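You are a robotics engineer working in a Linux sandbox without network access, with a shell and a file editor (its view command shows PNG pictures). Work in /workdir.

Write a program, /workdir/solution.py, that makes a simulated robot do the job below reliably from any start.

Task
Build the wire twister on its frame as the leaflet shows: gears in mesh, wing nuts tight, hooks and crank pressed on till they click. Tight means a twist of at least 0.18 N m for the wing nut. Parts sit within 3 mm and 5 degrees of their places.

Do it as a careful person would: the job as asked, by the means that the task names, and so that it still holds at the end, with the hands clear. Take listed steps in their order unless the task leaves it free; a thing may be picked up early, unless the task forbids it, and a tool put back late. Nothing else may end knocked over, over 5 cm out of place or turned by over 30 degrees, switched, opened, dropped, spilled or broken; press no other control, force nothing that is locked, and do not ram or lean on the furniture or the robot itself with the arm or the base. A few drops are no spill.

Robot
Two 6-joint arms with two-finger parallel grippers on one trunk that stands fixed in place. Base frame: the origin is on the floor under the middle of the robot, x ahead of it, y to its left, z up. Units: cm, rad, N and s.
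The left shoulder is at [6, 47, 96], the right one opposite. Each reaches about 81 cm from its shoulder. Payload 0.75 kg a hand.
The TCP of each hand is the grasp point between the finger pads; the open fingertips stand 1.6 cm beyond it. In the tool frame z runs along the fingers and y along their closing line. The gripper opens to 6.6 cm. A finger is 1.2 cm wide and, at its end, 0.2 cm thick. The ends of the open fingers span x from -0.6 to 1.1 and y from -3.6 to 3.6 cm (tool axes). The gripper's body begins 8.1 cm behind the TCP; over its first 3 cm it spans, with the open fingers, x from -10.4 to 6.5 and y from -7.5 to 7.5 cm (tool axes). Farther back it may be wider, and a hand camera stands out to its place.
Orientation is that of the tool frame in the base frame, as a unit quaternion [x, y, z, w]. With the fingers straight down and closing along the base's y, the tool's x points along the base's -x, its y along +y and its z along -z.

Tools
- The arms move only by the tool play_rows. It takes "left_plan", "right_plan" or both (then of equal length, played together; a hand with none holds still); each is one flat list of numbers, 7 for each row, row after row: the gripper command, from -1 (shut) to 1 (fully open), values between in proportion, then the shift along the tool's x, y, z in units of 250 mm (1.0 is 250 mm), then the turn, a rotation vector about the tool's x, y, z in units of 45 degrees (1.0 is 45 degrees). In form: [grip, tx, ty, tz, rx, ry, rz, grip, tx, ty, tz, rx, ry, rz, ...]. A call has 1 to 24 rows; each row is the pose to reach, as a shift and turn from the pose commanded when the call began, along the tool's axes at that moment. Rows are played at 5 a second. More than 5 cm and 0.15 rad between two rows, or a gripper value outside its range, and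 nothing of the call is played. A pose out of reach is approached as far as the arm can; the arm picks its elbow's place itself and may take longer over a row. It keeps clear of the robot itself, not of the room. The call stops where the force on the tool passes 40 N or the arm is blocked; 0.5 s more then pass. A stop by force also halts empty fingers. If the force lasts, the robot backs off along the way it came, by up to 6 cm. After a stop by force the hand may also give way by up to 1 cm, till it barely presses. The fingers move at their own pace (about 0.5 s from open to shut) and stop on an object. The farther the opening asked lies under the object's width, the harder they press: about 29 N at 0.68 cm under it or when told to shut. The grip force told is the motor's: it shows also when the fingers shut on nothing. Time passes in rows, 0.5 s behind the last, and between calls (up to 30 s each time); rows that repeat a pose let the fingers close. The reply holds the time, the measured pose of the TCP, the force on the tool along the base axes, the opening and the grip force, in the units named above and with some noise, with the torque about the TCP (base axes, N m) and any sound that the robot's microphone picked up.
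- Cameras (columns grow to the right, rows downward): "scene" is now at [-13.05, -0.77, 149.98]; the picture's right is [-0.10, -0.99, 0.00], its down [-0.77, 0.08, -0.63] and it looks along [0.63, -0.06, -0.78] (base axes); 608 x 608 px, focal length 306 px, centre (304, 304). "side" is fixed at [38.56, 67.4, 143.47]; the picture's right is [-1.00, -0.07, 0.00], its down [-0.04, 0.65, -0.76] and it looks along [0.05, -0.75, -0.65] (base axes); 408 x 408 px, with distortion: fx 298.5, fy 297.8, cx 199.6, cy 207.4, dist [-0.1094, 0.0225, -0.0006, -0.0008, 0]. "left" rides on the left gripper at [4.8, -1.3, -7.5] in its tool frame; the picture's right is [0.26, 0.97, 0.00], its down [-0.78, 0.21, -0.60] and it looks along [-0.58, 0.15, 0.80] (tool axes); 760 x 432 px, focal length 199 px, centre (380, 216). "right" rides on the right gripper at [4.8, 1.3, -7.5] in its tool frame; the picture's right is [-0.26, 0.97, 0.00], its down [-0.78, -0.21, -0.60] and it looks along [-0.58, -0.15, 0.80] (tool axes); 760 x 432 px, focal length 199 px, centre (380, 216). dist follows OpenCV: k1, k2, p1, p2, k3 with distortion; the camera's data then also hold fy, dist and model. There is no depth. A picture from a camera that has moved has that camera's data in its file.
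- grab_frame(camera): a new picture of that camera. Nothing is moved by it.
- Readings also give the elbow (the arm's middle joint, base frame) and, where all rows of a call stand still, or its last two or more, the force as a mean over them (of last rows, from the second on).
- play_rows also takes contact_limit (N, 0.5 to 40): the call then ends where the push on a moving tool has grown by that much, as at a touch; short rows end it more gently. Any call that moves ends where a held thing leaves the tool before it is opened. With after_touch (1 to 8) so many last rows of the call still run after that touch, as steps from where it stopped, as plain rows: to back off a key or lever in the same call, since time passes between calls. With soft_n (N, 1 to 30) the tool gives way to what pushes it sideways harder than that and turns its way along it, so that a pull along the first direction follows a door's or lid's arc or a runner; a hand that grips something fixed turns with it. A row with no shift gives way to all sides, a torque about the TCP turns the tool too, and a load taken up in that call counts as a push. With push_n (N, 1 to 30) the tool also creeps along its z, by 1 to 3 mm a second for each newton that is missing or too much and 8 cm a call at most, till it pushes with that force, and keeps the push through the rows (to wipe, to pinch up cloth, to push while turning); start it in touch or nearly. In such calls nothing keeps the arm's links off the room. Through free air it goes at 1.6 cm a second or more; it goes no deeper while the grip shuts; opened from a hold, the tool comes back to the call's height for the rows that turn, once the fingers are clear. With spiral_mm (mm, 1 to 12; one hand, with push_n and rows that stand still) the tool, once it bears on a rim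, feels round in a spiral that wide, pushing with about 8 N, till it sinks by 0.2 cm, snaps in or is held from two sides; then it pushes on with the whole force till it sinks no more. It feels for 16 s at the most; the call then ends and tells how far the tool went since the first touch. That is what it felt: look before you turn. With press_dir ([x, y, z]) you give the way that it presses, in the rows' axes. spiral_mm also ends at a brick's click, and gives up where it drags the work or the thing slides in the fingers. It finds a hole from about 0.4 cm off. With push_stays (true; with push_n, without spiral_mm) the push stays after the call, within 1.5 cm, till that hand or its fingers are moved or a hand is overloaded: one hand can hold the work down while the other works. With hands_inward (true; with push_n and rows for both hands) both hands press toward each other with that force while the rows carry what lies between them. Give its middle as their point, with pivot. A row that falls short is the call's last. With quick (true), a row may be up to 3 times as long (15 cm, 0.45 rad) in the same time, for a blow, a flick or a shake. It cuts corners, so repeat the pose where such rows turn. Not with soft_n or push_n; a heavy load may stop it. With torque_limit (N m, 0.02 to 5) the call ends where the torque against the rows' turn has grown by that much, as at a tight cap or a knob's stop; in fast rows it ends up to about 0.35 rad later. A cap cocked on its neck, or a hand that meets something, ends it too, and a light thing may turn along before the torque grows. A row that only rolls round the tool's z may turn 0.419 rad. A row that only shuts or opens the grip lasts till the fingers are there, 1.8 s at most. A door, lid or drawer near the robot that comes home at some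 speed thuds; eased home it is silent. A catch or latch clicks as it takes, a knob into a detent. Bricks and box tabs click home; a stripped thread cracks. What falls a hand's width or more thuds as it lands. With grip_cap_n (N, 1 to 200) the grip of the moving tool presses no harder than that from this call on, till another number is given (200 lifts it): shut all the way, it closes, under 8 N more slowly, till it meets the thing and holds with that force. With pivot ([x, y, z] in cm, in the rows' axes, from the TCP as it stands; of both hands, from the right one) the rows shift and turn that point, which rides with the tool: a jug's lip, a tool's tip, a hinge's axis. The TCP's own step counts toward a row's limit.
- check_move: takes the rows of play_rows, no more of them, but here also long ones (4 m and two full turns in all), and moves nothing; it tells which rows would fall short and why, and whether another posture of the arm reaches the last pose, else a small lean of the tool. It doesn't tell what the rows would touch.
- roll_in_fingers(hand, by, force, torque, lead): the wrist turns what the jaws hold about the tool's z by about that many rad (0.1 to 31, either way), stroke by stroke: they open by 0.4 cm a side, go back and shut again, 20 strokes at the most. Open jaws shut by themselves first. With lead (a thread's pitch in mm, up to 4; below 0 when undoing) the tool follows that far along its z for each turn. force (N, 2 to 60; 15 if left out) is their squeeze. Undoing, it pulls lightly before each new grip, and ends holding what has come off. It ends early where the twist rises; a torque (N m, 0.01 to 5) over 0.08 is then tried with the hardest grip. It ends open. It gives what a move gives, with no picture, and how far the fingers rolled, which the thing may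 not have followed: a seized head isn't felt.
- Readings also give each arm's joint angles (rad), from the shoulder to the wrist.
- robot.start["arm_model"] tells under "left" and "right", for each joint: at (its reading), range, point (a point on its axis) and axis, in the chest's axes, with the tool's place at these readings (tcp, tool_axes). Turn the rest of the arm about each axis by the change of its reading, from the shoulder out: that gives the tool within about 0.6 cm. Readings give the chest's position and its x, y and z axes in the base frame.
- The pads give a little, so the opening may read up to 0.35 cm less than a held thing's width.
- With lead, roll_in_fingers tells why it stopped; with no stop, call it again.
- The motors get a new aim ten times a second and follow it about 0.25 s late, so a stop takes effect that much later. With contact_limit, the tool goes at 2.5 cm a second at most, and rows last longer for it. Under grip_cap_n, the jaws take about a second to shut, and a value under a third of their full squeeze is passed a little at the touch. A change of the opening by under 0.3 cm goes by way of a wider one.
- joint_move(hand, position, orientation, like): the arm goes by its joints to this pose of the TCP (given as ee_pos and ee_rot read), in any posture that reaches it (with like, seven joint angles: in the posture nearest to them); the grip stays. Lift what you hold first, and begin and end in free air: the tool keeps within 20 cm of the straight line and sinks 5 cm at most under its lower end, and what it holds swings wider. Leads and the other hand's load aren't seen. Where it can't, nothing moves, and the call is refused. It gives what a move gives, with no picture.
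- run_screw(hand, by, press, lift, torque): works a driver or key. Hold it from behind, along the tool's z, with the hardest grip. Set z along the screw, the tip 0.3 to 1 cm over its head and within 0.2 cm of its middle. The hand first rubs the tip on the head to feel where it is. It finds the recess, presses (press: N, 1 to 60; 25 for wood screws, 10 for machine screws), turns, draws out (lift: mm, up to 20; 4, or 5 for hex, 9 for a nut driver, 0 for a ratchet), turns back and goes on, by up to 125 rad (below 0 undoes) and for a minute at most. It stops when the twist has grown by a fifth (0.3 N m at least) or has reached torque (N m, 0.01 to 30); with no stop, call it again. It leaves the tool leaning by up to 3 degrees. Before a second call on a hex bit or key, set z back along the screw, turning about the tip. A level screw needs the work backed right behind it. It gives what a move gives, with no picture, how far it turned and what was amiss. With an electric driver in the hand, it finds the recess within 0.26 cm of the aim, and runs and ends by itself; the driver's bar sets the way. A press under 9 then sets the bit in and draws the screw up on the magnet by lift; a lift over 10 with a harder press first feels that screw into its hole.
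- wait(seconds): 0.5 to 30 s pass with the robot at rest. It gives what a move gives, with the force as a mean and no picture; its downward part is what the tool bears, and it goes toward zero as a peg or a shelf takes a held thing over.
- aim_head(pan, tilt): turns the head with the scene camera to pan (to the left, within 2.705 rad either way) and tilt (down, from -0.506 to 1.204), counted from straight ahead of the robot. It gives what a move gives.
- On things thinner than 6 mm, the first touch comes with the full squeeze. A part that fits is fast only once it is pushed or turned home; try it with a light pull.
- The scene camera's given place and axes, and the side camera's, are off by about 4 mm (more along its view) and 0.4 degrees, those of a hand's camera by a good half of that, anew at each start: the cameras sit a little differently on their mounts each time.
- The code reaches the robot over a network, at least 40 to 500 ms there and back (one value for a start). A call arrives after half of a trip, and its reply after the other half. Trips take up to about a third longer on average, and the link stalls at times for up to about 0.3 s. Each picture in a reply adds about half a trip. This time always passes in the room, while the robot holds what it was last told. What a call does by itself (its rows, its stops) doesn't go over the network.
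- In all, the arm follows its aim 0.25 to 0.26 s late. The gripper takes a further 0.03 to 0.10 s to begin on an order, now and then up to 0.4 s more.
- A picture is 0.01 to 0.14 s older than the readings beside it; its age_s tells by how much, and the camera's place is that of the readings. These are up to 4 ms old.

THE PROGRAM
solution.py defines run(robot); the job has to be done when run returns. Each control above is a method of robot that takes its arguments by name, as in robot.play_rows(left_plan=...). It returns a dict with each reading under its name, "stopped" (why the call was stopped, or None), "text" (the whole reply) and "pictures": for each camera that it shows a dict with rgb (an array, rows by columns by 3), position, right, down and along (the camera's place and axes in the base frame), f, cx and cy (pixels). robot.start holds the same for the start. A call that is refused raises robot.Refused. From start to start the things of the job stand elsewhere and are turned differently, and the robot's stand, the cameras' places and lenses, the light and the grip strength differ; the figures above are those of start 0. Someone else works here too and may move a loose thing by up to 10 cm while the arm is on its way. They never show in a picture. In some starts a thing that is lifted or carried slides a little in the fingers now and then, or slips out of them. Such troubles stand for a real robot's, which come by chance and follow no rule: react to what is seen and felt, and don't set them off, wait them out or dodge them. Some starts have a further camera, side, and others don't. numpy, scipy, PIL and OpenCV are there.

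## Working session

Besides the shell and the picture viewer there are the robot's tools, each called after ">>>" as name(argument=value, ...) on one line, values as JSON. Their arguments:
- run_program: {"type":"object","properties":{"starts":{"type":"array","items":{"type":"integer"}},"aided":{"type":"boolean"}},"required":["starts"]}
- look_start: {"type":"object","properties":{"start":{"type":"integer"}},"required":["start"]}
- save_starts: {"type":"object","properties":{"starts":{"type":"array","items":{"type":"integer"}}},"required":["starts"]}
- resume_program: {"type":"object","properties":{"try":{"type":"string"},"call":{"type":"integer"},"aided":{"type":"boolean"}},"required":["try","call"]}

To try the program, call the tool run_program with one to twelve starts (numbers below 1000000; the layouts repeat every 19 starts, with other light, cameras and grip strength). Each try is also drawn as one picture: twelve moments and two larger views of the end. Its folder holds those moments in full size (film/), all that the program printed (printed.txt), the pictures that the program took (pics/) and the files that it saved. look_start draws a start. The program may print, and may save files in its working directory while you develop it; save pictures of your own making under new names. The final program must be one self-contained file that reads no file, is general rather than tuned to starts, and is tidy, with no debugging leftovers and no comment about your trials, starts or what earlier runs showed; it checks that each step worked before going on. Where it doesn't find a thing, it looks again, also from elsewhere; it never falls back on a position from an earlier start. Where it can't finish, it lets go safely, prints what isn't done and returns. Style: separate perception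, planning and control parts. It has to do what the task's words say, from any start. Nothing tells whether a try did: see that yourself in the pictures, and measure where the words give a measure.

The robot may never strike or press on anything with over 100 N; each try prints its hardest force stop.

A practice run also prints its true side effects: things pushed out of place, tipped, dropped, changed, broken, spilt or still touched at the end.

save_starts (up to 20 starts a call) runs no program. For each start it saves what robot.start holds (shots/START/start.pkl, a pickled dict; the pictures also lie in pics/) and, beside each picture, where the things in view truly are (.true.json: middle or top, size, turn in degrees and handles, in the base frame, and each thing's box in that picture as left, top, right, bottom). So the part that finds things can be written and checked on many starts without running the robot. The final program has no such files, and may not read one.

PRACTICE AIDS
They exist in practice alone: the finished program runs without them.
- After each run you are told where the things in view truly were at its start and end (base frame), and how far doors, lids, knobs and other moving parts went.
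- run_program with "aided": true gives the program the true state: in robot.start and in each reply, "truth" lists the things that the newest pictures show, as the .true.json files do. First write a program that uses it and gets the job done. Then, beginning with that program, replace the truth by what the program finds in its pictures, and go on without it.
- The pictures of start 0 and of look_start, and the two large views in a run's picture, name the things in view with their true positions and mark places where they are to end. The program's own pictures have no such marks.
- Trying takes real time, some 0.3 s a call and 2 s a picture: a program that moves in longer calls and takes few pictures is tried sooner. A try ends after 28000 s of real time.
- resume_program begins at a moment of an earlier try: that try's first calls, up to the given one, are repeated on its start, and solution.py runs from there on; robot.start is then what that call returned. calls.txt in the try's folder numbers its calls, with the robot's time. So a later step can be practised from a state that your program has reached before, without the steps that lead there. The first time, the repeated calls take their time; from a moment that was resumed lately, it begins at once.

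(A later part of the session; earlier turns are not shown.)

```bash
cd /workdir && cat src/j_job.py
```

```text
# ======================================================================================
# The job: the leaflet's steps
# ======================================================================================

class Job:
    """Takes the steps in their order, checks each one, and begins it anew after a setback."""
    TRIES = 8
    # For each try at a place, how far farther out than it is seen the held part is taken to be.
    FEELERS = (0, 0, 0.2, -0.2, 0.38, -0.38)

    def __init__(self, robot):
        self.hands = {side: Hand(robot, side) for side in SHOULDERS}
        self.models = [hand.model for hand in self.hands.values()]
        self.bench = Bench()
        self.lookout = Lookout(robot, self.hands, self.bench)
        self.carried = None  # the transfer whose part is in a hand
        self.homed = None  # the slot in which a part was last felt to go home
        self.done = []

    def close_on(self, hand, transfer):
        """Looks at the part from above and from close by, brings the fingers round it and closes them."""
        part, kind = transfer.part, transfer.part.kind
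        hand.grip = min(transfer.width + SPARE_OPENING, FULL_OPENING)
        views = [self.lookout.look(hand, apply(transfer.grasp(), BETWEEN_TIPS), transfer.grasp()[:3, :3], 17)]
        self.lookout.confirm(part, views, 1.0, 0.52)
        hover = 3.0 if part.astray else min(kind.height - kind.tips, 2.6) + 0.9
        hand.move(*(transfer.drawn_back(transfer.grasp(), distance) for distance in (hover + 1, hover)))
        self.lookout.confirm(part, views + [hand.shoot().view()], 0.4, 0.4)
        hand.settle(transfer.drawn_back(transfer.grasp(), hover - 0.5), 0.15, 0.4, 2)
        hand.settle(transfer.grasp(), 0.15, 0.18, 12)
        if np.linalg.norm(hand.miss(transfer.grasp())[:3]) > 0.35:
            raise Setback(f"the fingers do not get round a {kind.shape.name}")
        hand.set_grip(0)
        transfer.held = inverse(hand.tool) @ part.place
        note("closed", hand.opening, hand.miss(transfer.grasp()), transfer.held[:3, 3])
        transfer.held[1, 3] = inverse(transfer.hold)[1, 3]
        if not hand.holds(transfer.width, 0.35):
            raise Setback(f"the fingers have missed a {kind.shape.name}")

    def grip(self, transfer):
        """Takes hold of the part; returns the hand. A hold that has failed is remembered."""
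        hand = self.lookout.use(transfer.side)
        note("PLAN", transfer.part.kind.shape.name, transfer.side, np.array([transfer.tilt, azimuth_of(transfer.grasp()), np.pi - lean_of(transfer.grasp())]) / DEG, transfer.cost, transfer.part.place[:3, 3], transfer.end is not None and transfer.end[:3, 3])
        try:
            self.close_on(hand, transfer)
        except Setback:
            self.bench.mishaps.append(transfer.grasp())
            raise
        return hand

    def pick(self, transfer):
        try:
            hand = self.grip(transfer)
        finally:
            self.bench.strike_off(transfer.part)
        self.carried = transfer
        hand.move(backed(hand.tool, 2.2), step=0.8)

    def carry(self, place, height):
        """Brings the carried part, low over the things on the way, to this height over a place; returns the hand."""
        hand = self.hands[self.carried.side]
        if not hand.holds(self.carried.width):
            raise Setback(f"a {self.carried.part.kind.shape.name} has slipped out of the fingers")
        hand.travel(raised(place @ inverse(self.carried.held), height), just_clear(self.bench, self.carried.load()), 2.5)
        return hand

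    def release(self):
        transfer, self.carried = self.carried, None
        hand = self.hands[transfer.side]
        self.bench.lost = hand.tool @ transfer.held
        hand.let_go(transfer)

    def set_down(self, place=None):
        """Sets the carried part on the table: at this place, or else on a free spot as nearly upright as can be."""
        transfer = self.carried
        if place is None:
            place = plan_landing(self.hands[transfer.side].model, self.bench, transfer)
            note("LANDING", place[:3, 3], lean_of(place) / DEG, np.array([azimuth_of(place @ inverse(transfer.held)), np.pi - lean_of(place @ inverse(transfer.held))]) / DEG)
        self.carry(place, 1.4).lower(place @ inverse(transfer.held), 1.5)
        self.release()
        return Part(transfer.part.kind, place)

    def rake(self, part, stroke):
        """Draws a fallen part out of a tight spot; returns it as it should lie then."""
        bench, hand = self.bench, self.lookout.use(stroke.side)
        note("RAKE", stroke.side, stroke.start[:3, 3], stroke.shift, (np.pi - lean_of(stroke.start)) / DEG)
        hand.grip = 0
        hand.travel(raised(stroke.start, 2), just_clear(bench, hand_points(0)))
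        bench.strike_off(part)
        hand.rake(stroke)
        return Part(part.kind, shifted(part.place, stroke.shift / 2))

    def fetch(self, slot):
        """Picks up a part for the slot, after drawing it clear or setting it down on the way as often as need be."""
        bench, kind = self.bench, slot.kind
        for _ in range(7):
            first, (transfer, final) = bench.stock(kind)[0], plan_fetch(self.models, bench, slot)
            awkward = first.astray and (transfer is None or bench.has_failed_at(first))
            if awkward and (stroke := plan_stroke(self.models, bench, first)):
                part = self.lookout.examine(kind, self.rake(first, stroke).middle)
            elif transfer is None:
                bench.mistaken.append(first)
                bench.strike_off(first)
                raise Setback(f"no hand can take hold of a {kind.shape.name}")
            else:
                self.pick(transfer)
                if final:
                    return
                part = self.set_down(None if transfer.end is None else transfer.arrival(transfer.end))
                if kind.stand or transfer.part.astray:
                    part = self.lookout.examine(kind, part.middle)
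            if part is None:
                raise Setback(f"a {kind.shape.name} is not where it was left")
            bench.loose.append(part)
        raise Setback(f"a {kind.shape.name} will not stand up")

    def insert(self, slot):
        """Puts the carried part into or onto its place, and lets go of it there."""
        bench, kind, transfer = self.bench, slot.kind, self.carried
        twist = kind.shape.period / 3 if kind in MESHING else 1.5 * DEG * (kind is COVERS)
        hand = self.carry(transfer.arrival(bench.frame @ bench.seat(slot)), kind.depth + 1.4)
        for tried, feeler in enumerate(self.FEELERS):
            held, view = self.lookout.sight_held(hand, transfer, tried > 0 or transfer.part.astray)
            if lean_of(inverse(transfer.held) @ held) > 13 * DEG:
                transfer.held = held
                raise Setback(f"a {kind.shape.name} has tipped in the fingers")
            if not self.lookout.track_frame(view, least=0.18 if kind is COVERS else 0.3):
                raise Setback("the frame is not where it was")
            if kind in MESHING:
                self.lookout.sight_mesh(view)
            goal = transfer.arrival(bench.frame @ bench.seat(slot))
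            seat = shifted(goal @ inverse(held), -feeler * about_z(azimuth_of(hand.tool))[:, 0])
            if kind is NUTS:
                home = hand.start_thread(seat, goal[:3, 3])
            elif kind in CLICKING:
                home = hand.snap_on(seat, kind.depth)
            else:
                home = hand.slide_in(seat, kind.depth, twist, goal[:3, 3])
            if home:
                self.homed = slot
                return self.release()
            hand.relax()
            hand.move(raised(seat, kind.depth + 1.2), step=0.8)
        raise Setback(f"the {slot.name} does not go into its place")

    def accept(self, slot, place):
        """Records the part that was seen at this place as built, if it is low enough there."""
        kind = slot.kind
        if place is None or place[2, 3] > slot.height + (kind.depth + 0.25 if kind is NUTS else 0.45):
            return False
        self.bench.built[slot] = Part(kind, place if kind is NUTS else pose((*slot.spot, slot.height), place[:3, :3]))
        return True

    def recover(self, slot, everywhere):
        """Looks for a missing part in its slot if it was last known there, and round about; it may be home already."""
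        bench, kind, place = self.bench, slot.kind, None
        seat = bench.frame @ bench.seat(slot)
        clue = seat if bench.lost is None else bench.lost
        if bench.lost is not None and spacing(bench.lost, seat) < 3:
            place = self.lookout.sight_slot(self.lookout.use(nearer_side(seat)), slot, near=False)
        stray = self.lookout.hunt(kind, clue, everywhere) if place is None else Part(kind, bench.frame @ place, astray=True)
        if stray:
            in_slot = spacing(stray.place, bench.frame @ bench.seat(slot)) < 0.4 and lean_of(stray.place) < 5 * DEG
            may_be_home = in_slot and (kind not in CLICKING or slot is self.homed)
            if not (may_be_home and self.accept(slot, inverse(bench.frame) @ stray.place)):
                bench.loose.append(stray)

    def restock(self, slot):
        """Brings the record of the loose parts up to date, so that there is a part for this slot."""
        bench, kind = self.bench, slot.kind
        if bench.lacks(kind) and bench.lost is not None:
            self.recover(slot, False)
        if bench.stale or bench.lacks(kind):
            self.lookout.survey()
        if not (slot in bench.built or bench.stock(kind)):
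            self.recover(slot, True)
        if not (slot in bench.built or bench.stock(kind)):
            raise DeadEnd(f"a {kind.shape.name} is nowhere to be found")

    def install(self, slot):
        """Fills the slot, and sees that the part stays there."""
        self.restock(slot)
        if slot not in self.bench.built:
            self.fetch(slot)
            hand = self.hands[self.carried.side]
            self.insert(slot)
            if not self.accept(slot, self.lookout.sight_slot(hand, slot)):
                raise Setback(f"the {slot.name} has not stayed in its place")

    def draw_frame(self, goal):
        """Slides the frame over the table to this place, by the knob of its cover."""
        bench, cover = self.bench, self.bench.fitted(COVERS).place
        for _ in range(3):
            if spacing(bench.frame, goal) < 2.2:
                return
            shift = (goal - bench.frame)[:3, 3] * LEVEL
            knob = Part(COVERS, bench.frame @ cover)
            transfer = best_transfer(self.models, bench, [knob], shifted(knob.place, shift), True)
            if transfer is None:
                break
            hand = self.grip(transfer)
            start = hand.tool @ transfer.held
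            hand.drag(shifted(hand.tool, shift))
            bench.frame = shifted(bench.frame, (hand.tool @ transfer.held - start)[:3, 3] * LEVEL)
            hand.let_go(transfer)
            if not self.lookout.track_frame(hand.shoot().view(), 1.5, 20 * DEG):
                self.lookout.seek_frame()
            note("frame off its goal", difference(bench.frame, goal))
        if spacing(bench.frame, goal) > 3:
            raise Setback("the frame does not slide to its place")

    def tighten(self, slot):
        """Starts the wing nut on its stud, runs it down till it meets the cover, and draws it tight."""
        bench, snug = self.bench, False
        if slot not in bench.built:
            self.install(slot)
        hand = self.lookout.use(nearer_side(bench.frame @ bench.seat(slot)))
        for _ in range(6):
            fork = Fork(hand, bench.frame @ bench.built.pop(slot).place)
            firm = fork.draw_tight() if snug else fork.run_down(bench.frame[2, 3] + slot.height)
            if not self.accept(slot, self.lookout.sight_slot(hand, slot)):
                raise Setback(f"the {slot.name} is not on its stud")
            low = bench.built[slot].place[2, 3] < slot.height + 0.2
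            if firm and low and snug:
                return
            snug = low and (firm or snug)
        raise Setback(f"the {slot.name} does not get tight")

    def fit(self, slot):
        """One step of the leaflet. For a wing nut that is far off, the frame is drawn near and then back."""
        self.bench.lost = None
        if slot.kind is NUTS:
            home = self.bench.frame
            self.attempt(self.draw_frame, working_place(self.models, self.bench, slot))
            self.attempt(self.tighten, slot)
            self.attempt(self.draw_frame, home)
        else:
            self.attempt(self.install, slot)
        self.done.append(slot)

    def free_hands(self):
        """Sets down a part that is still carried, and lets go of anything else."""
        if self.carried and self.hands[self.carried.side].holds(self.carried.width):
            self.set_down()
        elif self.carried:
            self.release()
        for hand in self.hands.values():
            if hand.grip == 0 and hand.opening > 0.3:
                hand.relax()
                hand.set_grip(hand.opening + SPARE_OPENING)

    def attempt(self, step, *arguments):
        """Takes a step; after a setback it frees the hands, looks for the frame and begins the step again."""
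        for tried in range(self.TRIES):
            try:
                if tried:
                    self.free_hands()
                if tried and self.bench.frame is not None:
                    self.lookout.seek_frame()
                return step(*arguments)
            except Setback as setback:
                self.bench.stale |= self.carried is None
                if tried == self.TRIES - 1:
                    raise
                note("SETBACK", setback)
                print(f"Setback: {setback}.")

    def steps(self):
        return ([(self.attempt, self.lookout.calibrate), (self.attempt, self.lookout.survey)]
                + [(self.fit, slot) for slot in SLOTS])

    def build(self):
        for step, *arguments in self.steps():
            step(*arguments)

    def leave(self):
        """Lets go, clears the hands away, and tells what is not done."""
        try:
            self.free_hands()
            self.lookout.use(None)
        except Setback as setback:
            print(f"The hands are not parked: {setback}.")
        undone = [slot.name for slot in SLOTS if slot not in self.done]
        print(f"Not done: {', '.join(undone)}." if undone else "The wire twister is built.")


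def run(robot):
    job = Job(robot)
    try:
        job.build()
    except (Setback, DeadEnd, robot.Refused) as setback:
        print(f"Giving up: {setback}.")
    finally:
        job.leave()
```

```bash
cd /workdir && cat src/h_control.py src/i_lookout.py
```

```text
# ======================================================================================
# Control: one soft arm
# ======================================================================================

class Arm:
    """Moves the true tool along given poses, making up for the sag and friction of the joints."""
    SAG = np.array([0, 0.045, 0.022, 0.025, 0.025, 0])  # rad for each metre of gravity lever
    FRICTION = np.array([0.002, 0.004, 0.0075, 0.0025, 0.003, 0.0025])  # rad of lag
    LOAD_FRICTION = np.array([0, 0.022, 0, 0, 0, 0])  # more lag for each metre of gravity lever
    STIFFNESS = np.array([75, 280, 300, 65, 70, 30])  # N m / rad
    MAX_ROWS = 24

    def __init__(self, robot, side):
        self.robot, self.side = robot, side
        self.model = ArmModel(side)
        self.grip = FULL_OPENING
        self.clicked = False
        self.extra_lag = np.zeros((2, 6))  # learnt, for each joint turning up and turning down
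        self.take_in(robot.start)
        self.lose_aim()
        self.model.mounts.append(inverse(self.read) @ camera_pose(robot.start["pictures"][side]))

    def take_in(self, reply):
        self.reply = reply
        self.joints = np.array(reply[f"{self.side}_joint angles"])[[0, 1, 3, 4, 5, 6]] * JOINT_SIGNS[self.side]
        self.read = pose(reply[f"{self.side}_ee_pos"], Rotation.from_quat(reply[f"{self.side}_ee_rot"]).as_matrix())
        self.opening = reply[f"{self.side}_opening"]
        self.clicked |= "snap" in reply["text"] or "click" in reply["text"]
        if reply["stopped"] or "out of reach" in reply["text"]:
            self.lose_aim()

    def lose_aim(self):
        """The commanded pose is kept by dead reckoning; after a stop it can only be guessed."""
        self.aim, self.aim_is_known = self.aim_for(solve_joints(self.side, self.read)), False

    @property
    def tool(self):
        return self.model.correction(self.joints) @ self.read

    def shoot(self):
        picture = self.robot.grab_frame(camera=self.side)["pictures"][self.side]
        if len(self.model.mounts) < 8:
            self.model.mounts.append(inverse(self.read) @ camera_pose(picture))
        return Shot(self.model, picture, self.joints, self.opening)

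    def aim_for(self, joints, heading=np.zeros(6), push=None):
        """The pose to command so that joints that turn this way come to these readings and push so."""
        levers = gravity_levers(joints)
        lag = self.FRICTION + self.LOAD_FRICTION * np.abs(levers) + np.where(heading > 0, *self.extra_lag)
        aim = joints - self.SAG * levers + heading * lag
        if push is not None:
            aim = aim + jacobian(joints)[:3].T @ push / 100 / self.STIFFNESS
        return forward(self.side, aim)

    def play(self, aims, **options):
        """Commands these poses, five a second, with further ones where a step is too long."""
        aims = list(aims)
        while aims:
            plan, last = [], self.aim
            while aims and len(plan) < 7 * self.MAX_ROWS:
                change = difference(aims[0], last)
                count = int(max(np.linalg.norm(change[:3]) / 4.8, np.linalg.norm(change[3:]) / 0.145)) + 1
                last = aims.pop(0) if count == 1 else nudged(last, change / count)
                step = inverse(self.aim) @ last
                plan += [2 * self.grip / FULL_OPENING - 1, *(step[:3, 3] / 25), *(turn_vector(step) / (np.pi / 4))]
            reply = self.robot.play_rows(**{f"{self.side}_plan": [float(value) for value in plan]}, **options)
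            self.aim = last
            self.take_in(reply)
            if reply["stopped"]:
                return False
        return True

    def trace(self, path, pushes=None, dwell=2, **options):
        """Follows a list of joint readings. Without pushes the joints are left relaxed at its end."""
        aims, heading, last = [], np.zeros(6), solve_joints(self.side, self.read)
        for index, joints in enumerate(path):
            heading = np.clip(heading + (joints - last) / 0.001, -1, 1)
            aims.append(self.aim_for(joints, heading, None if pushes is None else pushes[index]))
            last = joints
        aims += aims[-1:] * dwell
        if pushes is None:
            aims.append(self.aim_for(last))
        return self.play(aims, **options), heading

    def move(self, *goals, step=2.5, **options):
        """Goes through these true poses on straight lines."""
        poses = [tool for start, end in zip((self.tool,) + goals, goals) for tool in straight(start, end, step)]
        return self.trace([self.model.joints_for(tool) for tool in poses], **options)[0]

    def rise(self, passing_height, extra=0.0):
        """Goes straight up to the height that the rule asks for."""
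        lack = passing_height(self.tool) - self.tool[2, 3] + extra
        if lack > 0.3:
            self.move(lifted(self.model, self.tool, lack))

    def travel(self, goal, passing_height, step=3.5):
        """Goes to the goal, passing at the height that the rule asks for."""
        if not self.aim_is_known:
            self.rise(passing_height, 2.0)
            self.jump(lifted(self.model, self.tool, 2))
        if not self.trace(plan_route(self.model, self.tool, goal, passing_height, step))[0]:
            raise Setback(f"the {self.side} arm was stopped on its way")

    def jump(self, goal):
        """Goes to a pose in free air by the robot's own joint move, which also resets the aim."""
        aim = self.aim_for(self.model.joints_for(goal))
        like = np.insert(solve_joints(self.side, aim) * JOINT_SIGNS[self.side], 2, 0)
        try:
            reply = self.robot.joint_move(hand=self.side, position=aim[:3, 3].tolist(), like=like.tolist(),
                                          orientation=Rotation.from_matrix(aim[:3, :3]).as_quat().tolist())
        except self.robot.Refused:
            return False
        self.aim, self.aim_is_known = aim, True
        self.take_in(reply)
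        return True

    def miss(self, goal):
        return difference(goal, self.tool)

    def height_over(self, goal):
        return -self.miss(goal)[2]

    def settle(self, goal, level=0.08, height=0.2, tries=4):
        """Steps toward a pose close by till the tool is within these distances of it."""
        for tried in range(tries + 1):
            miss = self.miss(goal)
            if np.linalg.norm(miss[:2]) < level and abs(miss[2]) < height and np.linalg.norm(miss[3:]) < 0.8 * DEG:
                return True
            if tried == tries:
                break
            start, target = solve_joints(self.side, self.read), self.model.joints_for(goal)
            count = int(np.linalg.norm(miss[:3]) / 0.7) + 1
            free, heading = self.trace([start + share * (target - start) for share in eased(count)])
            if not free:
                return False
            short = (target - solve_joints(self.side, self.read)) * heading
            for row, sign in enumerate((1, -1)):
                self.extra_lag[row] += 0.2 * np.clip(short, -0.006, 0.006) * (heading * sign > 0.5)
            self.extra_lag = np.clip(self.extra_lag, -0.01, 0.012)
        return False

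    def lower(self, goal, force, step=0.25, dwell=3):
        """Goes slowly to a pose below, and ends pressing down with this force."""
        path = [self.model.joints_for(tool) for tool in straight(self.tool, goal, step)]
        rise = np.arange(1, int(force / 2.5) + 2)
        pushes = [0 * UP] * len(path) + [-force * UP * share for share in rise / rise[-1]]
        return self.trace(path + path[-1:] * len(rise), pushes, dwell)[0]

    def wiggle(self, middle, radius, force, twist=0.0, pivot=None):
        """Rubs round a pose while pressing down, and turns to and fro about an upright through the pivot."""
        pivot = middle[:3, 3] if pivot is None else pivot
        path, pushes = [], []
        for index in range(1, 19):
            share, along = min(index / 2, 1, (18 - index) / 2), about_z(index * np.pi / 4)
            swung = spun(middle, pivot, twist * np.sin(index * np.pi / 9))
            path.append(self.model.joints_for(shifted(swung, share * radius * along[:, 0])))
            pushes.append(force * (0.3 * share * along[:, 1] - UP))
        return self.trace(path, pushes)[0]

    def relax(self):
        self.trace([solve_joints(self.side, self.read)], dwell=0)

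    def set_grip(self, opening):
        self.grip = float(np.clip(opening, 0, FULL_OPENING))
        self.play([self.aim] * 2)


# ======================================================================================
# Control: the hand in touch with the work
# ======================================================================================

class Hand(Arm):
    """An arm that fits parts. A seat is the tool's pose when the part that it holds is home."""
    DRAG_LIFT = 6.5  # N; somewhat less than the frame weighs
    DRAG_PUSH = 12.0

    def holds(self, width, tolerance=0.5):
        return self.grip == 0 and abs(self.opening - width + 0.1) < tolerance

    def enter(self, seat, depth, twist=0.0, pivot=None):
        """Lowers the held part into the mouth of its place; returns whether it has found its way in."""
        self.settle(raised(seat, depth + 0.4), 0.08, 0.25, 5)
        note("mouth miss", self.miss(raised(seat, depth + 0.4)))
        self.lower(raised(seat, depth - 0.25), 1.0)
        note("lowered", self.miss(raised(seat, depth)))
        for radius in (0.1, 0.2):
            if self.height_over(seat) > depth - 0.22:
                self.wiggle(raised(seat, self.height_over(seat) - 0.15), radius, 1.5, twist, pivot)
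                note("rubbed", self.miss(raised(seat, depth)))
        return self.height_over(seat) <= depth - 0.22

    def slide_in(self, seat, depth, twist=0.0, pivot=None):
        """Lowers the held part into or onto its place; returns whether it got there."""
        if not self.enter(seat, depth, min(twist, 1.5 * DEG), pivot):
            return False
        self.lower(seat, 1.5)
        note("pressed", self.miss(seat))
        for radius in (0.05, 0.12):
            if self.height_over(seat) > 0.2:
                self.wiggle(raised(seat, self.height_over(seat) - 0.2), radius, 2.5, twist, pivot)
                self.lower(seat, 2)
                note("wiggled", self.miss(seat))
        return self.height_over(seat) < 0.5

    def snap_on(self, seat, depth):
        """Presses the held part on till it clicks, harder only where it is nearly home; returns whether it clicked."""
        self.clicked = False
        if self.slide_in(seat, depth):
            for force in (3, 6, 10, 15, 20, 25):
                if self.clicked or not self.lower(seat, force) or self.height_over(seat) > 0.35:
                    break
                note("pressed", force, self.miss(seat), self.opening)
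        return self.clicked

    def start_thread(self, seat, pivot):
        """Sets the held wing nut on its stud and turns it till the thread takes; returns whether it sits there."""
        self.settle(raised(seat, NUTS.depth + 0.45), 0.06, 0.25, 8)
        self.lower(raised(seat, NUTS.depth - 0.25), 1.5)
        note("on stud", self.miss(seat))
        resting = raised(seat, self.height_over(seat) - 0.1)
        path = [self.model.joints_for(spun(resting, pivot, -angle)) for angle in NUTS.swing * eased(10)]
        self.trace(path, [-2 * UP] * len(path))
        note("swung", self.miss(spun(seat, pivot, -NUTS.swing)))
        return self.height_over(seat) < NUTS.depth + 0.35

    def drag(self, goal):
        """Slides what the hand holds over the table, easing its weight and learning the push that this takes."""
        stage, lift, push, under_way = self.tool, self.DRAG_LIFT, 8 * unit(self.miss(goal)[:3] * LEVEL), False
        for _ in range(int(spacing(stage, goal) / 2.4) + 6):
            if spacing(self.tool, goal) < 1.2:
                break
            start, stage = stage, between(stage, goal, min(1, 2.4 / (spacing(stage, goal) + 1e-6)))
            taking_up = [] if under_way else [(start, lift * up * UP + on * push)
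                                              for up, on in ((0.5, 0), (1, 0.3), (1, 0.65), (1, 1), (1, 1))]
            steps = taking_up + [(tool, lift * UP + push) for tool in straight(start, stage, 0.5) + [stage] * 3]
            under_way = self.play([self.aim_for(self.model.joints_for(tool), push=force) for tool, force in steps])
            note("drawn", self.miss(stage), push, lift, self.opening)
            if under_way:
                push = push + 0.8 * self.miss(stage)[:3] * LEVEL
                push = push * min(1, self.DRAG_PUSH / np.linalg.norm(push))
            else:
                self.aim = self.read
                stage, lift = shifted(goal, -self.miss(goal)[:3] * LEVEL), min(lift + 1.5, 11)
        self.relax()

    def rake(self, stroke):
        """Presses a fingertip on a part, and draws the part away with it."""
        self.settle(raised(stroke.start, 0.8), 0.12, 0.3)
        self.lower(stroke.start, 3.0)
        path = [self.model.joints_for(tool) for tool in straight(stroke.start, shifted(stroke.start, stroke.shift), 0.35)]
        self.trace(path, [unit(stroke.shift) - 3.0 * UP] * len(path))
        note("raked", self.miss(shifted(stroke.start, stroke.shift)))
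        self.move(raised(self.tool, 3), step=0.8)

    def let_go(self, transfer):
        """Opens the fingers, and draws them off till they are clear of the part and of what it sits on."""
        kind = transfer.part.kind
        self.relax()
        self.set_grip(transfer.width + SPARE_OPENING)
        self.move(transfer.drawn_back(self.tool, max(3.0, max(kind.height, kind.depth) - kind.tips + 1)), step=1.2)


class Fork:
    """Turns a wing nut by its wings, with a finger on either side of its hub."""
    WIDE, NARROW = 5.2, 2.4  # the openings at which the fingers pass the wings, and push them
    PLAY = 48 * DEG  # the roll from square to the wings till the fingers meet them
    SNUG, TIGHT = 0.125, 0.25  # N m; tight is well over what is asked

    def __init__(self, hand, place):
        self.hand, self.position = hand, place[:3, 3].copy()
        self.azimuth, self.tilt = bearing(hand.side, self.position), fork_tilt(hand.model, self.position, 24 * DEG)
        if self.tilt is None:
            raise Setback("the wing nut is out of reach")
        self.roll = wrap(self.azimuth - yaw_of(place) + 45 * DEG, np.pi) - 45 * DEG

    def tool(self, roll):
        return fork_pose(self.position, self.azimuth, self.tilt, roll)

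    def sweep(self, end, step, **options):
        """Rolls to this angle; returns whether it got there unhindered."""
        rolls = self.roll + (end - self.roll) * eased(int(abs(end - self.roll) / step) + 1)
        self.roll = end
        return self.hand.trace([self.hand.model.joints_for(self.tool(roll)) for roll in rolls], **options)[0]

    def approach(self):
        self.hand.grip = self.WIDE
        above = raised(self.tool(self.roll), 2.5)
        self.hand.travel(above, at_least(above[2, 3]))

    def engage(self):
        ready = self.hand.settle(self.tool(self.roll), 0.15, 0.3, 6)
        if ready:
            self.hand.set_grip(self.NARROW)
        return ready

    def withdraw(self):
        """Lifts the fingers off; returns whether the last sweep had ended at its twist."""
        firm = "torque" in str(self.hand.reply["stopped"])
        note("fork", self.roll / DEG, self.hand.miss(self.tool(self.roll)), self.hand.reply[self.hand.side + "_moment"][2])
        self.hand.set_grip(self.WIDE)
        self.hand.move(raised(self.hand.tool, 3.5))
        return firm

    def run_down(self, lowest):
        """Turns the nut, half a turn at a stroke; returns whether it has become snug."""
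        self.approach()
        for _ in range(16):
            square = self.roll
            if not (self.engage() and self.sweep(np.pi / 2 + self.PLAY / 2, 0.12, torque_limit=self.SNUG)):
                break
            sunk = THREAD_PITCH * max(self.roll - square - self.PLAY, 0) / (2 * np.pi)
            self.position[2] = max(self.position[2] - sunk, lowest)
            self.hand.set_grip(self.WIDE)
            self.sweep(self.roll - self.PLAY - np.pi, 0.14)
        return self.withdraw()

    def draw_tight(self):
        """Turns the snug nut slowly on; returns whether it has become tight."""
        self.approach()
        if self.engage() and self.sweep(self.roll + self.PLAY / 2, 0.13):
            self.sweep(self.roll + self.PLAY / 2 + 30 * DEG, 0.05, torque_limit=self.TIGHT)
        return self.withdraw()


# ======================================================================================
# The job: looking
# ======================================================================================

class Lookout:
    """Takes the cameras to where they are needed, and keeps the bench's record true to what they show."""
    # Azimuth off the arm's bearing, tilt and roll (degrees) and distance of the looks at the bare frame.
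    FRAME_LOOKS = ((0, 30, 0, 22), (0, 20, 40, 20), (0, 12, 0, 19), (0, 20, -40, 20),
                   (-28, 38, 0, 18), (0, 40, 0, 16), (28, 38, 0, 18))
    # Each hand's lane (y) over the bench, and the x and tilt (degrees) of its looks along it.
    LANES = {"right": -29, "left": 19}
    LANE_LOOKS = ((33, -12), (38, 0), (48, 7), (57, 20))
    # Azimuth and tilt (degrees) and distance of the looks for a fallen part, and at it.
    WIDE_LOOKS = ((-40, 20, 24), (40, 20, 24), (0, 5, 24))
    CLOSE_LOOKS = ((0, 10, 14), (-55, 28, 14), (55, 28, 14))
    LIKELY, SURE = 0.42, 0.58  # scores of a fallen part

    def __init__(self, robot, hands, bench):
        self.robot, self.hands, self.bench = robot, hands, bench

    def park(self, hand):
        table = self.bench.table
        spot = np.array([32, 42 * np.sign(SHOULDERS[hand.side][1]), table + 26])
        if np.linalg.norm(hand.tool[:3, 3] - spot) > 3:
            hand.rise(at_least(table + 18))
            goal = pose(spot, hand_rotation(bearing(hand.side, spot), 0))
            if not hand.jump(goal):
                hand.travel(goal, at_least(table + 18))

    def use(self, side):
        """The hand of this side, after the other has made way."""
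        for hand in self.hands.values():
            if hand.side != side:
                self.park(hand)
        return self.hands.get(side)

    def look(self, hand, target, rotation, distance):
        tool = viewing_pose(hand.model, target, rotation, distance)
        lack = just_clear(self.bench, hand_points(hand.grip))(tool) - tool[2, 3]
        hand.travel(within_reach(hand.model, raised(tool, max(lack, 0))), above_all(self.bench))
        return hand.shoot().view()

    def look_aslant(self, hand, target, azimuth, tilt, distance):
        return self.look(hand, target, hand_rotation(bearing(hand.side, target) + azimuth * DEG, tilt * DEG), distance)

    def find_frame(self):
        self.use(None)
        for pan in (0.0, -0.3, 0.3):
            self.robot.aim_head(pan=pan, tilt=0.85)
            picture = self.robot.grab_frame(camera="scene")["pictures"]["scene"]
            finds = search(FRAME, View(picture, camera_pose(picture)), self.bench.table + BOARD_HEIGHT, np.inf, 1, 4)
            note("scene", [find.score for find in finds])
            if finds and finds[0].score > 0.55:
                return finds[0].place
        raise Setback("the frame was not found")

    def calibrate(self):
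        """Finds the frame, and from pictures of it the errors of both arms."""
        calibration = Calibration([hand.model for hand in self.hands.values()], self.find_frame())
        middle = apply(calibration.frame, (0, -1, 0))
        for side in self.hands:
            hand, used = self.use(side), 0
            for azimuth, tilt, roll, distance in self.FRAME_LOOKS:
                rotation = hand_rotation(bearing(side, middle) + azimuth * DEG, tilt * DEG) @ about_z(roll * DEG)
                hand.travel(viewing_pose(hand.model, middle, rotation, distance), at_least(self.bench.table + 11))
                shot = hand.shoot()
                if not used:
                    calibration.fit_fingers(shot)
                used += calibration.add(shot)
            if used < 5:
                raise Setback(f"the {side} camera did not see the frame well enough")
        agreement = calibration.finish()
        note("calibrated", agreement, calibration.frame[:3, 3], yaw_of(calibration.frame) / DEG)
        if agreement < 0.55:
            raise Setback("the pictures of the frame do not agree")
        self.bench.frame = calibration.frame
        self.bench.table = calibration.frame[2, 3] - BOARD_HEIGHT

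    def overview(self, side, offset):
        """Views from above along this hand's lane; those from a shifted lane take in the table's near edge too."""
        hand, table = self.use(side), self.bench.table
        hand.rise(at_least(table + 14))
        hand.grip = 0
        for x, tilt in self.LANE_LOOKS[offset == 0:]:
            tool = pose((x, self.LANES[side] + offset, table + 20), hand_rotation(0, tilt * DEG))
            hand.travel(within_reach(hand.model, tool), at_least(table + 19))
            yield hand.shoot().view()

    def survey(self):
        """Looks over the bench from above, and from further lanes till every loose part has been seen well."""
        bench, sighted, table_map = self.bench, [], TableMap(self.bench.table)
        kinds = [kind for kind in KINDS if bench.wanted(kind)]
        for offset in (0, 10, -10):
            for side in self.LANES:
                for view in self.overview(side, offset):
                    sighted += sight_parts(view, bench, kinds)
                    table_map.add(view)
            bench.set_stock(take_stock(sighted, bench), table_map)
            note("stock", [(p.kind.shape.name[:6], *p.place[:2, 3].round(1), round(p.score, 2)) for p in bench.loose], len(bench.bins))
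            if not any(map(bench.lacks, kinds)) and all(part.score > 0.7 for part in bench.loose):
                return

    def views_round(self, point, looks):
        """Views of the point past the open fingers, from those sides that the nearer hand can get to."""
        hand, views = self.use(nearer_side(pose(point))), []
        hand.grip, far_off = FULL_OPENING, ramp(span(hand.side, pose(point)), 55, 72)
        for azimuth, tilt, distance in looks:
            with contextlib.suppress(Setback):
                views.append(self.look_aslant(hand, point, azimuth, tilt + (36 - tilt) * far_off * 0.7, distance))
        return views

    def examine(self, kind, point):
        """The unknown part of this kind that close views show best near the point, or None."""
        views, best = self.views_round(point, self.CLOSE_LOOKS), None
        if len(views) < 2:
            return None
        starts = [hint.place[:3, 3] for hint in colour_hints(kind, views, self.bench, point, 1)[:1]]
        for start in starts + [point] * all(np.linalg.norm(start - point) > 0.5 for start in starts):
            find = sight_stray(kind, views, start, self.bench.table)
            for view in views: note("stray", start, find.score, lean_of(find.place) / DEG, find.place[:3, 3], draw=(WHOLE[kind.shape], view, find.place))
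            stray = Part(kind, find.place, find.score, astray=True)
            if stray.score > (best.score if best else self.LIKELY) and not self.bench.knows_of(stray):
                best = stray
            if best and best.score > self.SURE:
                break
        return best

    def hunt(self, kind, clue, everywhere):
        """The fallen part of this kind near the clue or, farther and farther off, anywhere on the table; or None.

        One that is not seen for sure is taken only when all the table has been searched.
        """
        bench, examined, likely = self.bench, [], []
        patches = level_grid(((31, 70), (-48, 48)), 0, 18).reshape(-1, 3) if everywhere else []
        for middle in sorted([clue[:3, 3], *patches], key=lambda point: spacing(pose(point), clue)):
            middle = np.r_[middle[:2], bench.table + 2]
            views = self.views_round(middle, self.WIDE_LOOKS)
            hints = stray_hints(kind, views, bench, middle) if views else []
            note("hints", kind.shape.name, middle, [(hint.score, hint.place[:3, 3]) for hint in hints[:5]])
            fresh = [hint for hint in hints[:5] if all(spacing(hint.place, other.place) > 1.5 for other in examined)]
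            for hint in fresh[:2] if examined else fresh:
                examined.append(hint)
                stray = self.examine(kind, hint.place[:3, 3])
                if stray and stray.score > self.SURE:
                    return stray
                likely += [stray] if stray and everywhere else []
        return max(likely, key=lambda stray: stray.score, default=None)

    def track_frame(self, view, reach=1.2, swing=6 * DEG, least=0.3):
        """Brings the frame's place up to date; returns whether the view shows it."""
        find = sight_frame(self.bench.shape(), view, self.bench.frame, reach, swing)
        note("frame", find.score, difference(find.place, self.bench.frame), draw=(self.bench.shape(), view, find.place))
        if find.score > least:
            self.bench.frame = find.place
        return find.score > least

    def seek_frame(self):
        """Looks for the frame from farther off, with one hand after the other."""
        nearer = nearer_side(self.bench.frame)
        for side in sorted(self.hands, key=lambda side: side != nearer):
            hand = self.use(side)
            for azimuth in (0, 25):
                view = self.look_aslant(hand, self.bench.frame[:3, 3], azimuth, 25, 24)
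                if self.track_frame(view, 1.5, 20 * DEG, 0.4) or self.track_frame(view, 11, 30 * DEG, 0.35):
                    return
        raise Setback("the frame is out of sight")

    def confirm(self, part, views, reach, least):
        """Brings a loose part's place up to date from close views. The last has to show it, unless it has fallen."""
        shape = part.shape
        turns = np.arange(-9, 10, 3) * DEG if shape.period and len(views) == 1 else (0,)
        place = locate(shape, views[-1], part.place, reach, turns).place
        if shape is COVER:
            place = upright(sight_cover(views[-1], place))
        elif len(views) > 1:
            place = fit_place(shape, views, place, [0.3, 0.3, 0.1, 0.002, 0.002, 0.1 if shape.period else 1e-4])
        note("look" if len(views) == 1 else "hover", rate(shape, views[-1], place, 0.5), difference(place, part.place), draw=(shape, views[-1], place))
        if rate(shape, views[-1], place, 0.5) > max(least, 0.7 * part.astray):
            part.place = place
        elif not part.astray:
            self.bench.mistaken.append(part)
            raise Setback(f"a {shape.name} is not where it was seen")

    def sight_held(self, hand, transfer, may_have_tipped):
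        """The held part's pose in the tool's axes, and the view that shows it."""
        shape = transfer.part.kind.shape
        if not hand.holds(transfer.width):
            raise Setback(f"a {shape.name} has slipped out of the fingers")
        shot = hand.shoot()
        shot.opening = max(shot.opening, transfer.width)
        view, tool = shot.view(), shot.tool()
        place = sight_held(shape, view, tool, transfer.held, may_have_tipped)
        note("held", hand.opening, edge_score(shape, view, place), difference(place, tool @ transfer.held), draw=(shape, view, place))
        return inverse(tool) @ place, view

    def sight_mesh(self, view):
        """Brings the large gear's turn up to date, if the view shows it."""
        large = self.bench.fitted(LARGE_GEARS)
        find = locate(LARGE_GEAR, view, self.bench.frame @ large.place, 0.1, np.arange(-9, 10, 2) * DEG)
        note("large", find.score, difference(find.place, self.bench.frame @ large.place), draw=(LARGE_GEAR, view, find.place))
        if find.score > 0.5:
            large.place = pose(large.place[:3, 3], (inverse(self.bench.frame) @ find.place)[:3, :3])

    def sight_slot(self, hand, slot, near=True):
        """The place, in the frame's axes, of the part on this slot's axis; None if no view shows one.

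        Where the hand is near, the first view is from where it stands.
        """
        bench, kind = self.bench, slot.kind
        for azimuth in (None, 0, 25)[not near:]:
            target = (bench.frame @ bench.seat(slot))[:3, 3]
            view = hand.shoot().view() if azimuth is None else self.look_aslant(hand, target, azimuth, 30, 15)
            self.track_frame(view)
            if kind in MESHING:
                self.sight_mesh(view)
            find = sight_seated(kind, view, bench.frame @ bench.seat(slot))
            note("slot", find.score, difference(find.place, bench.frame @ bench.seat(slot)), draw=(kind.shape, view, find.place))
            if find.score > (0.28 if kind is SLEEVES else 0.5):
                place = inverse(bench.frame) @ find.place
                return pose((*slot.spot, max(place[2, 3], slot.height)), about_z(yaw_of(place)))
        return None
```

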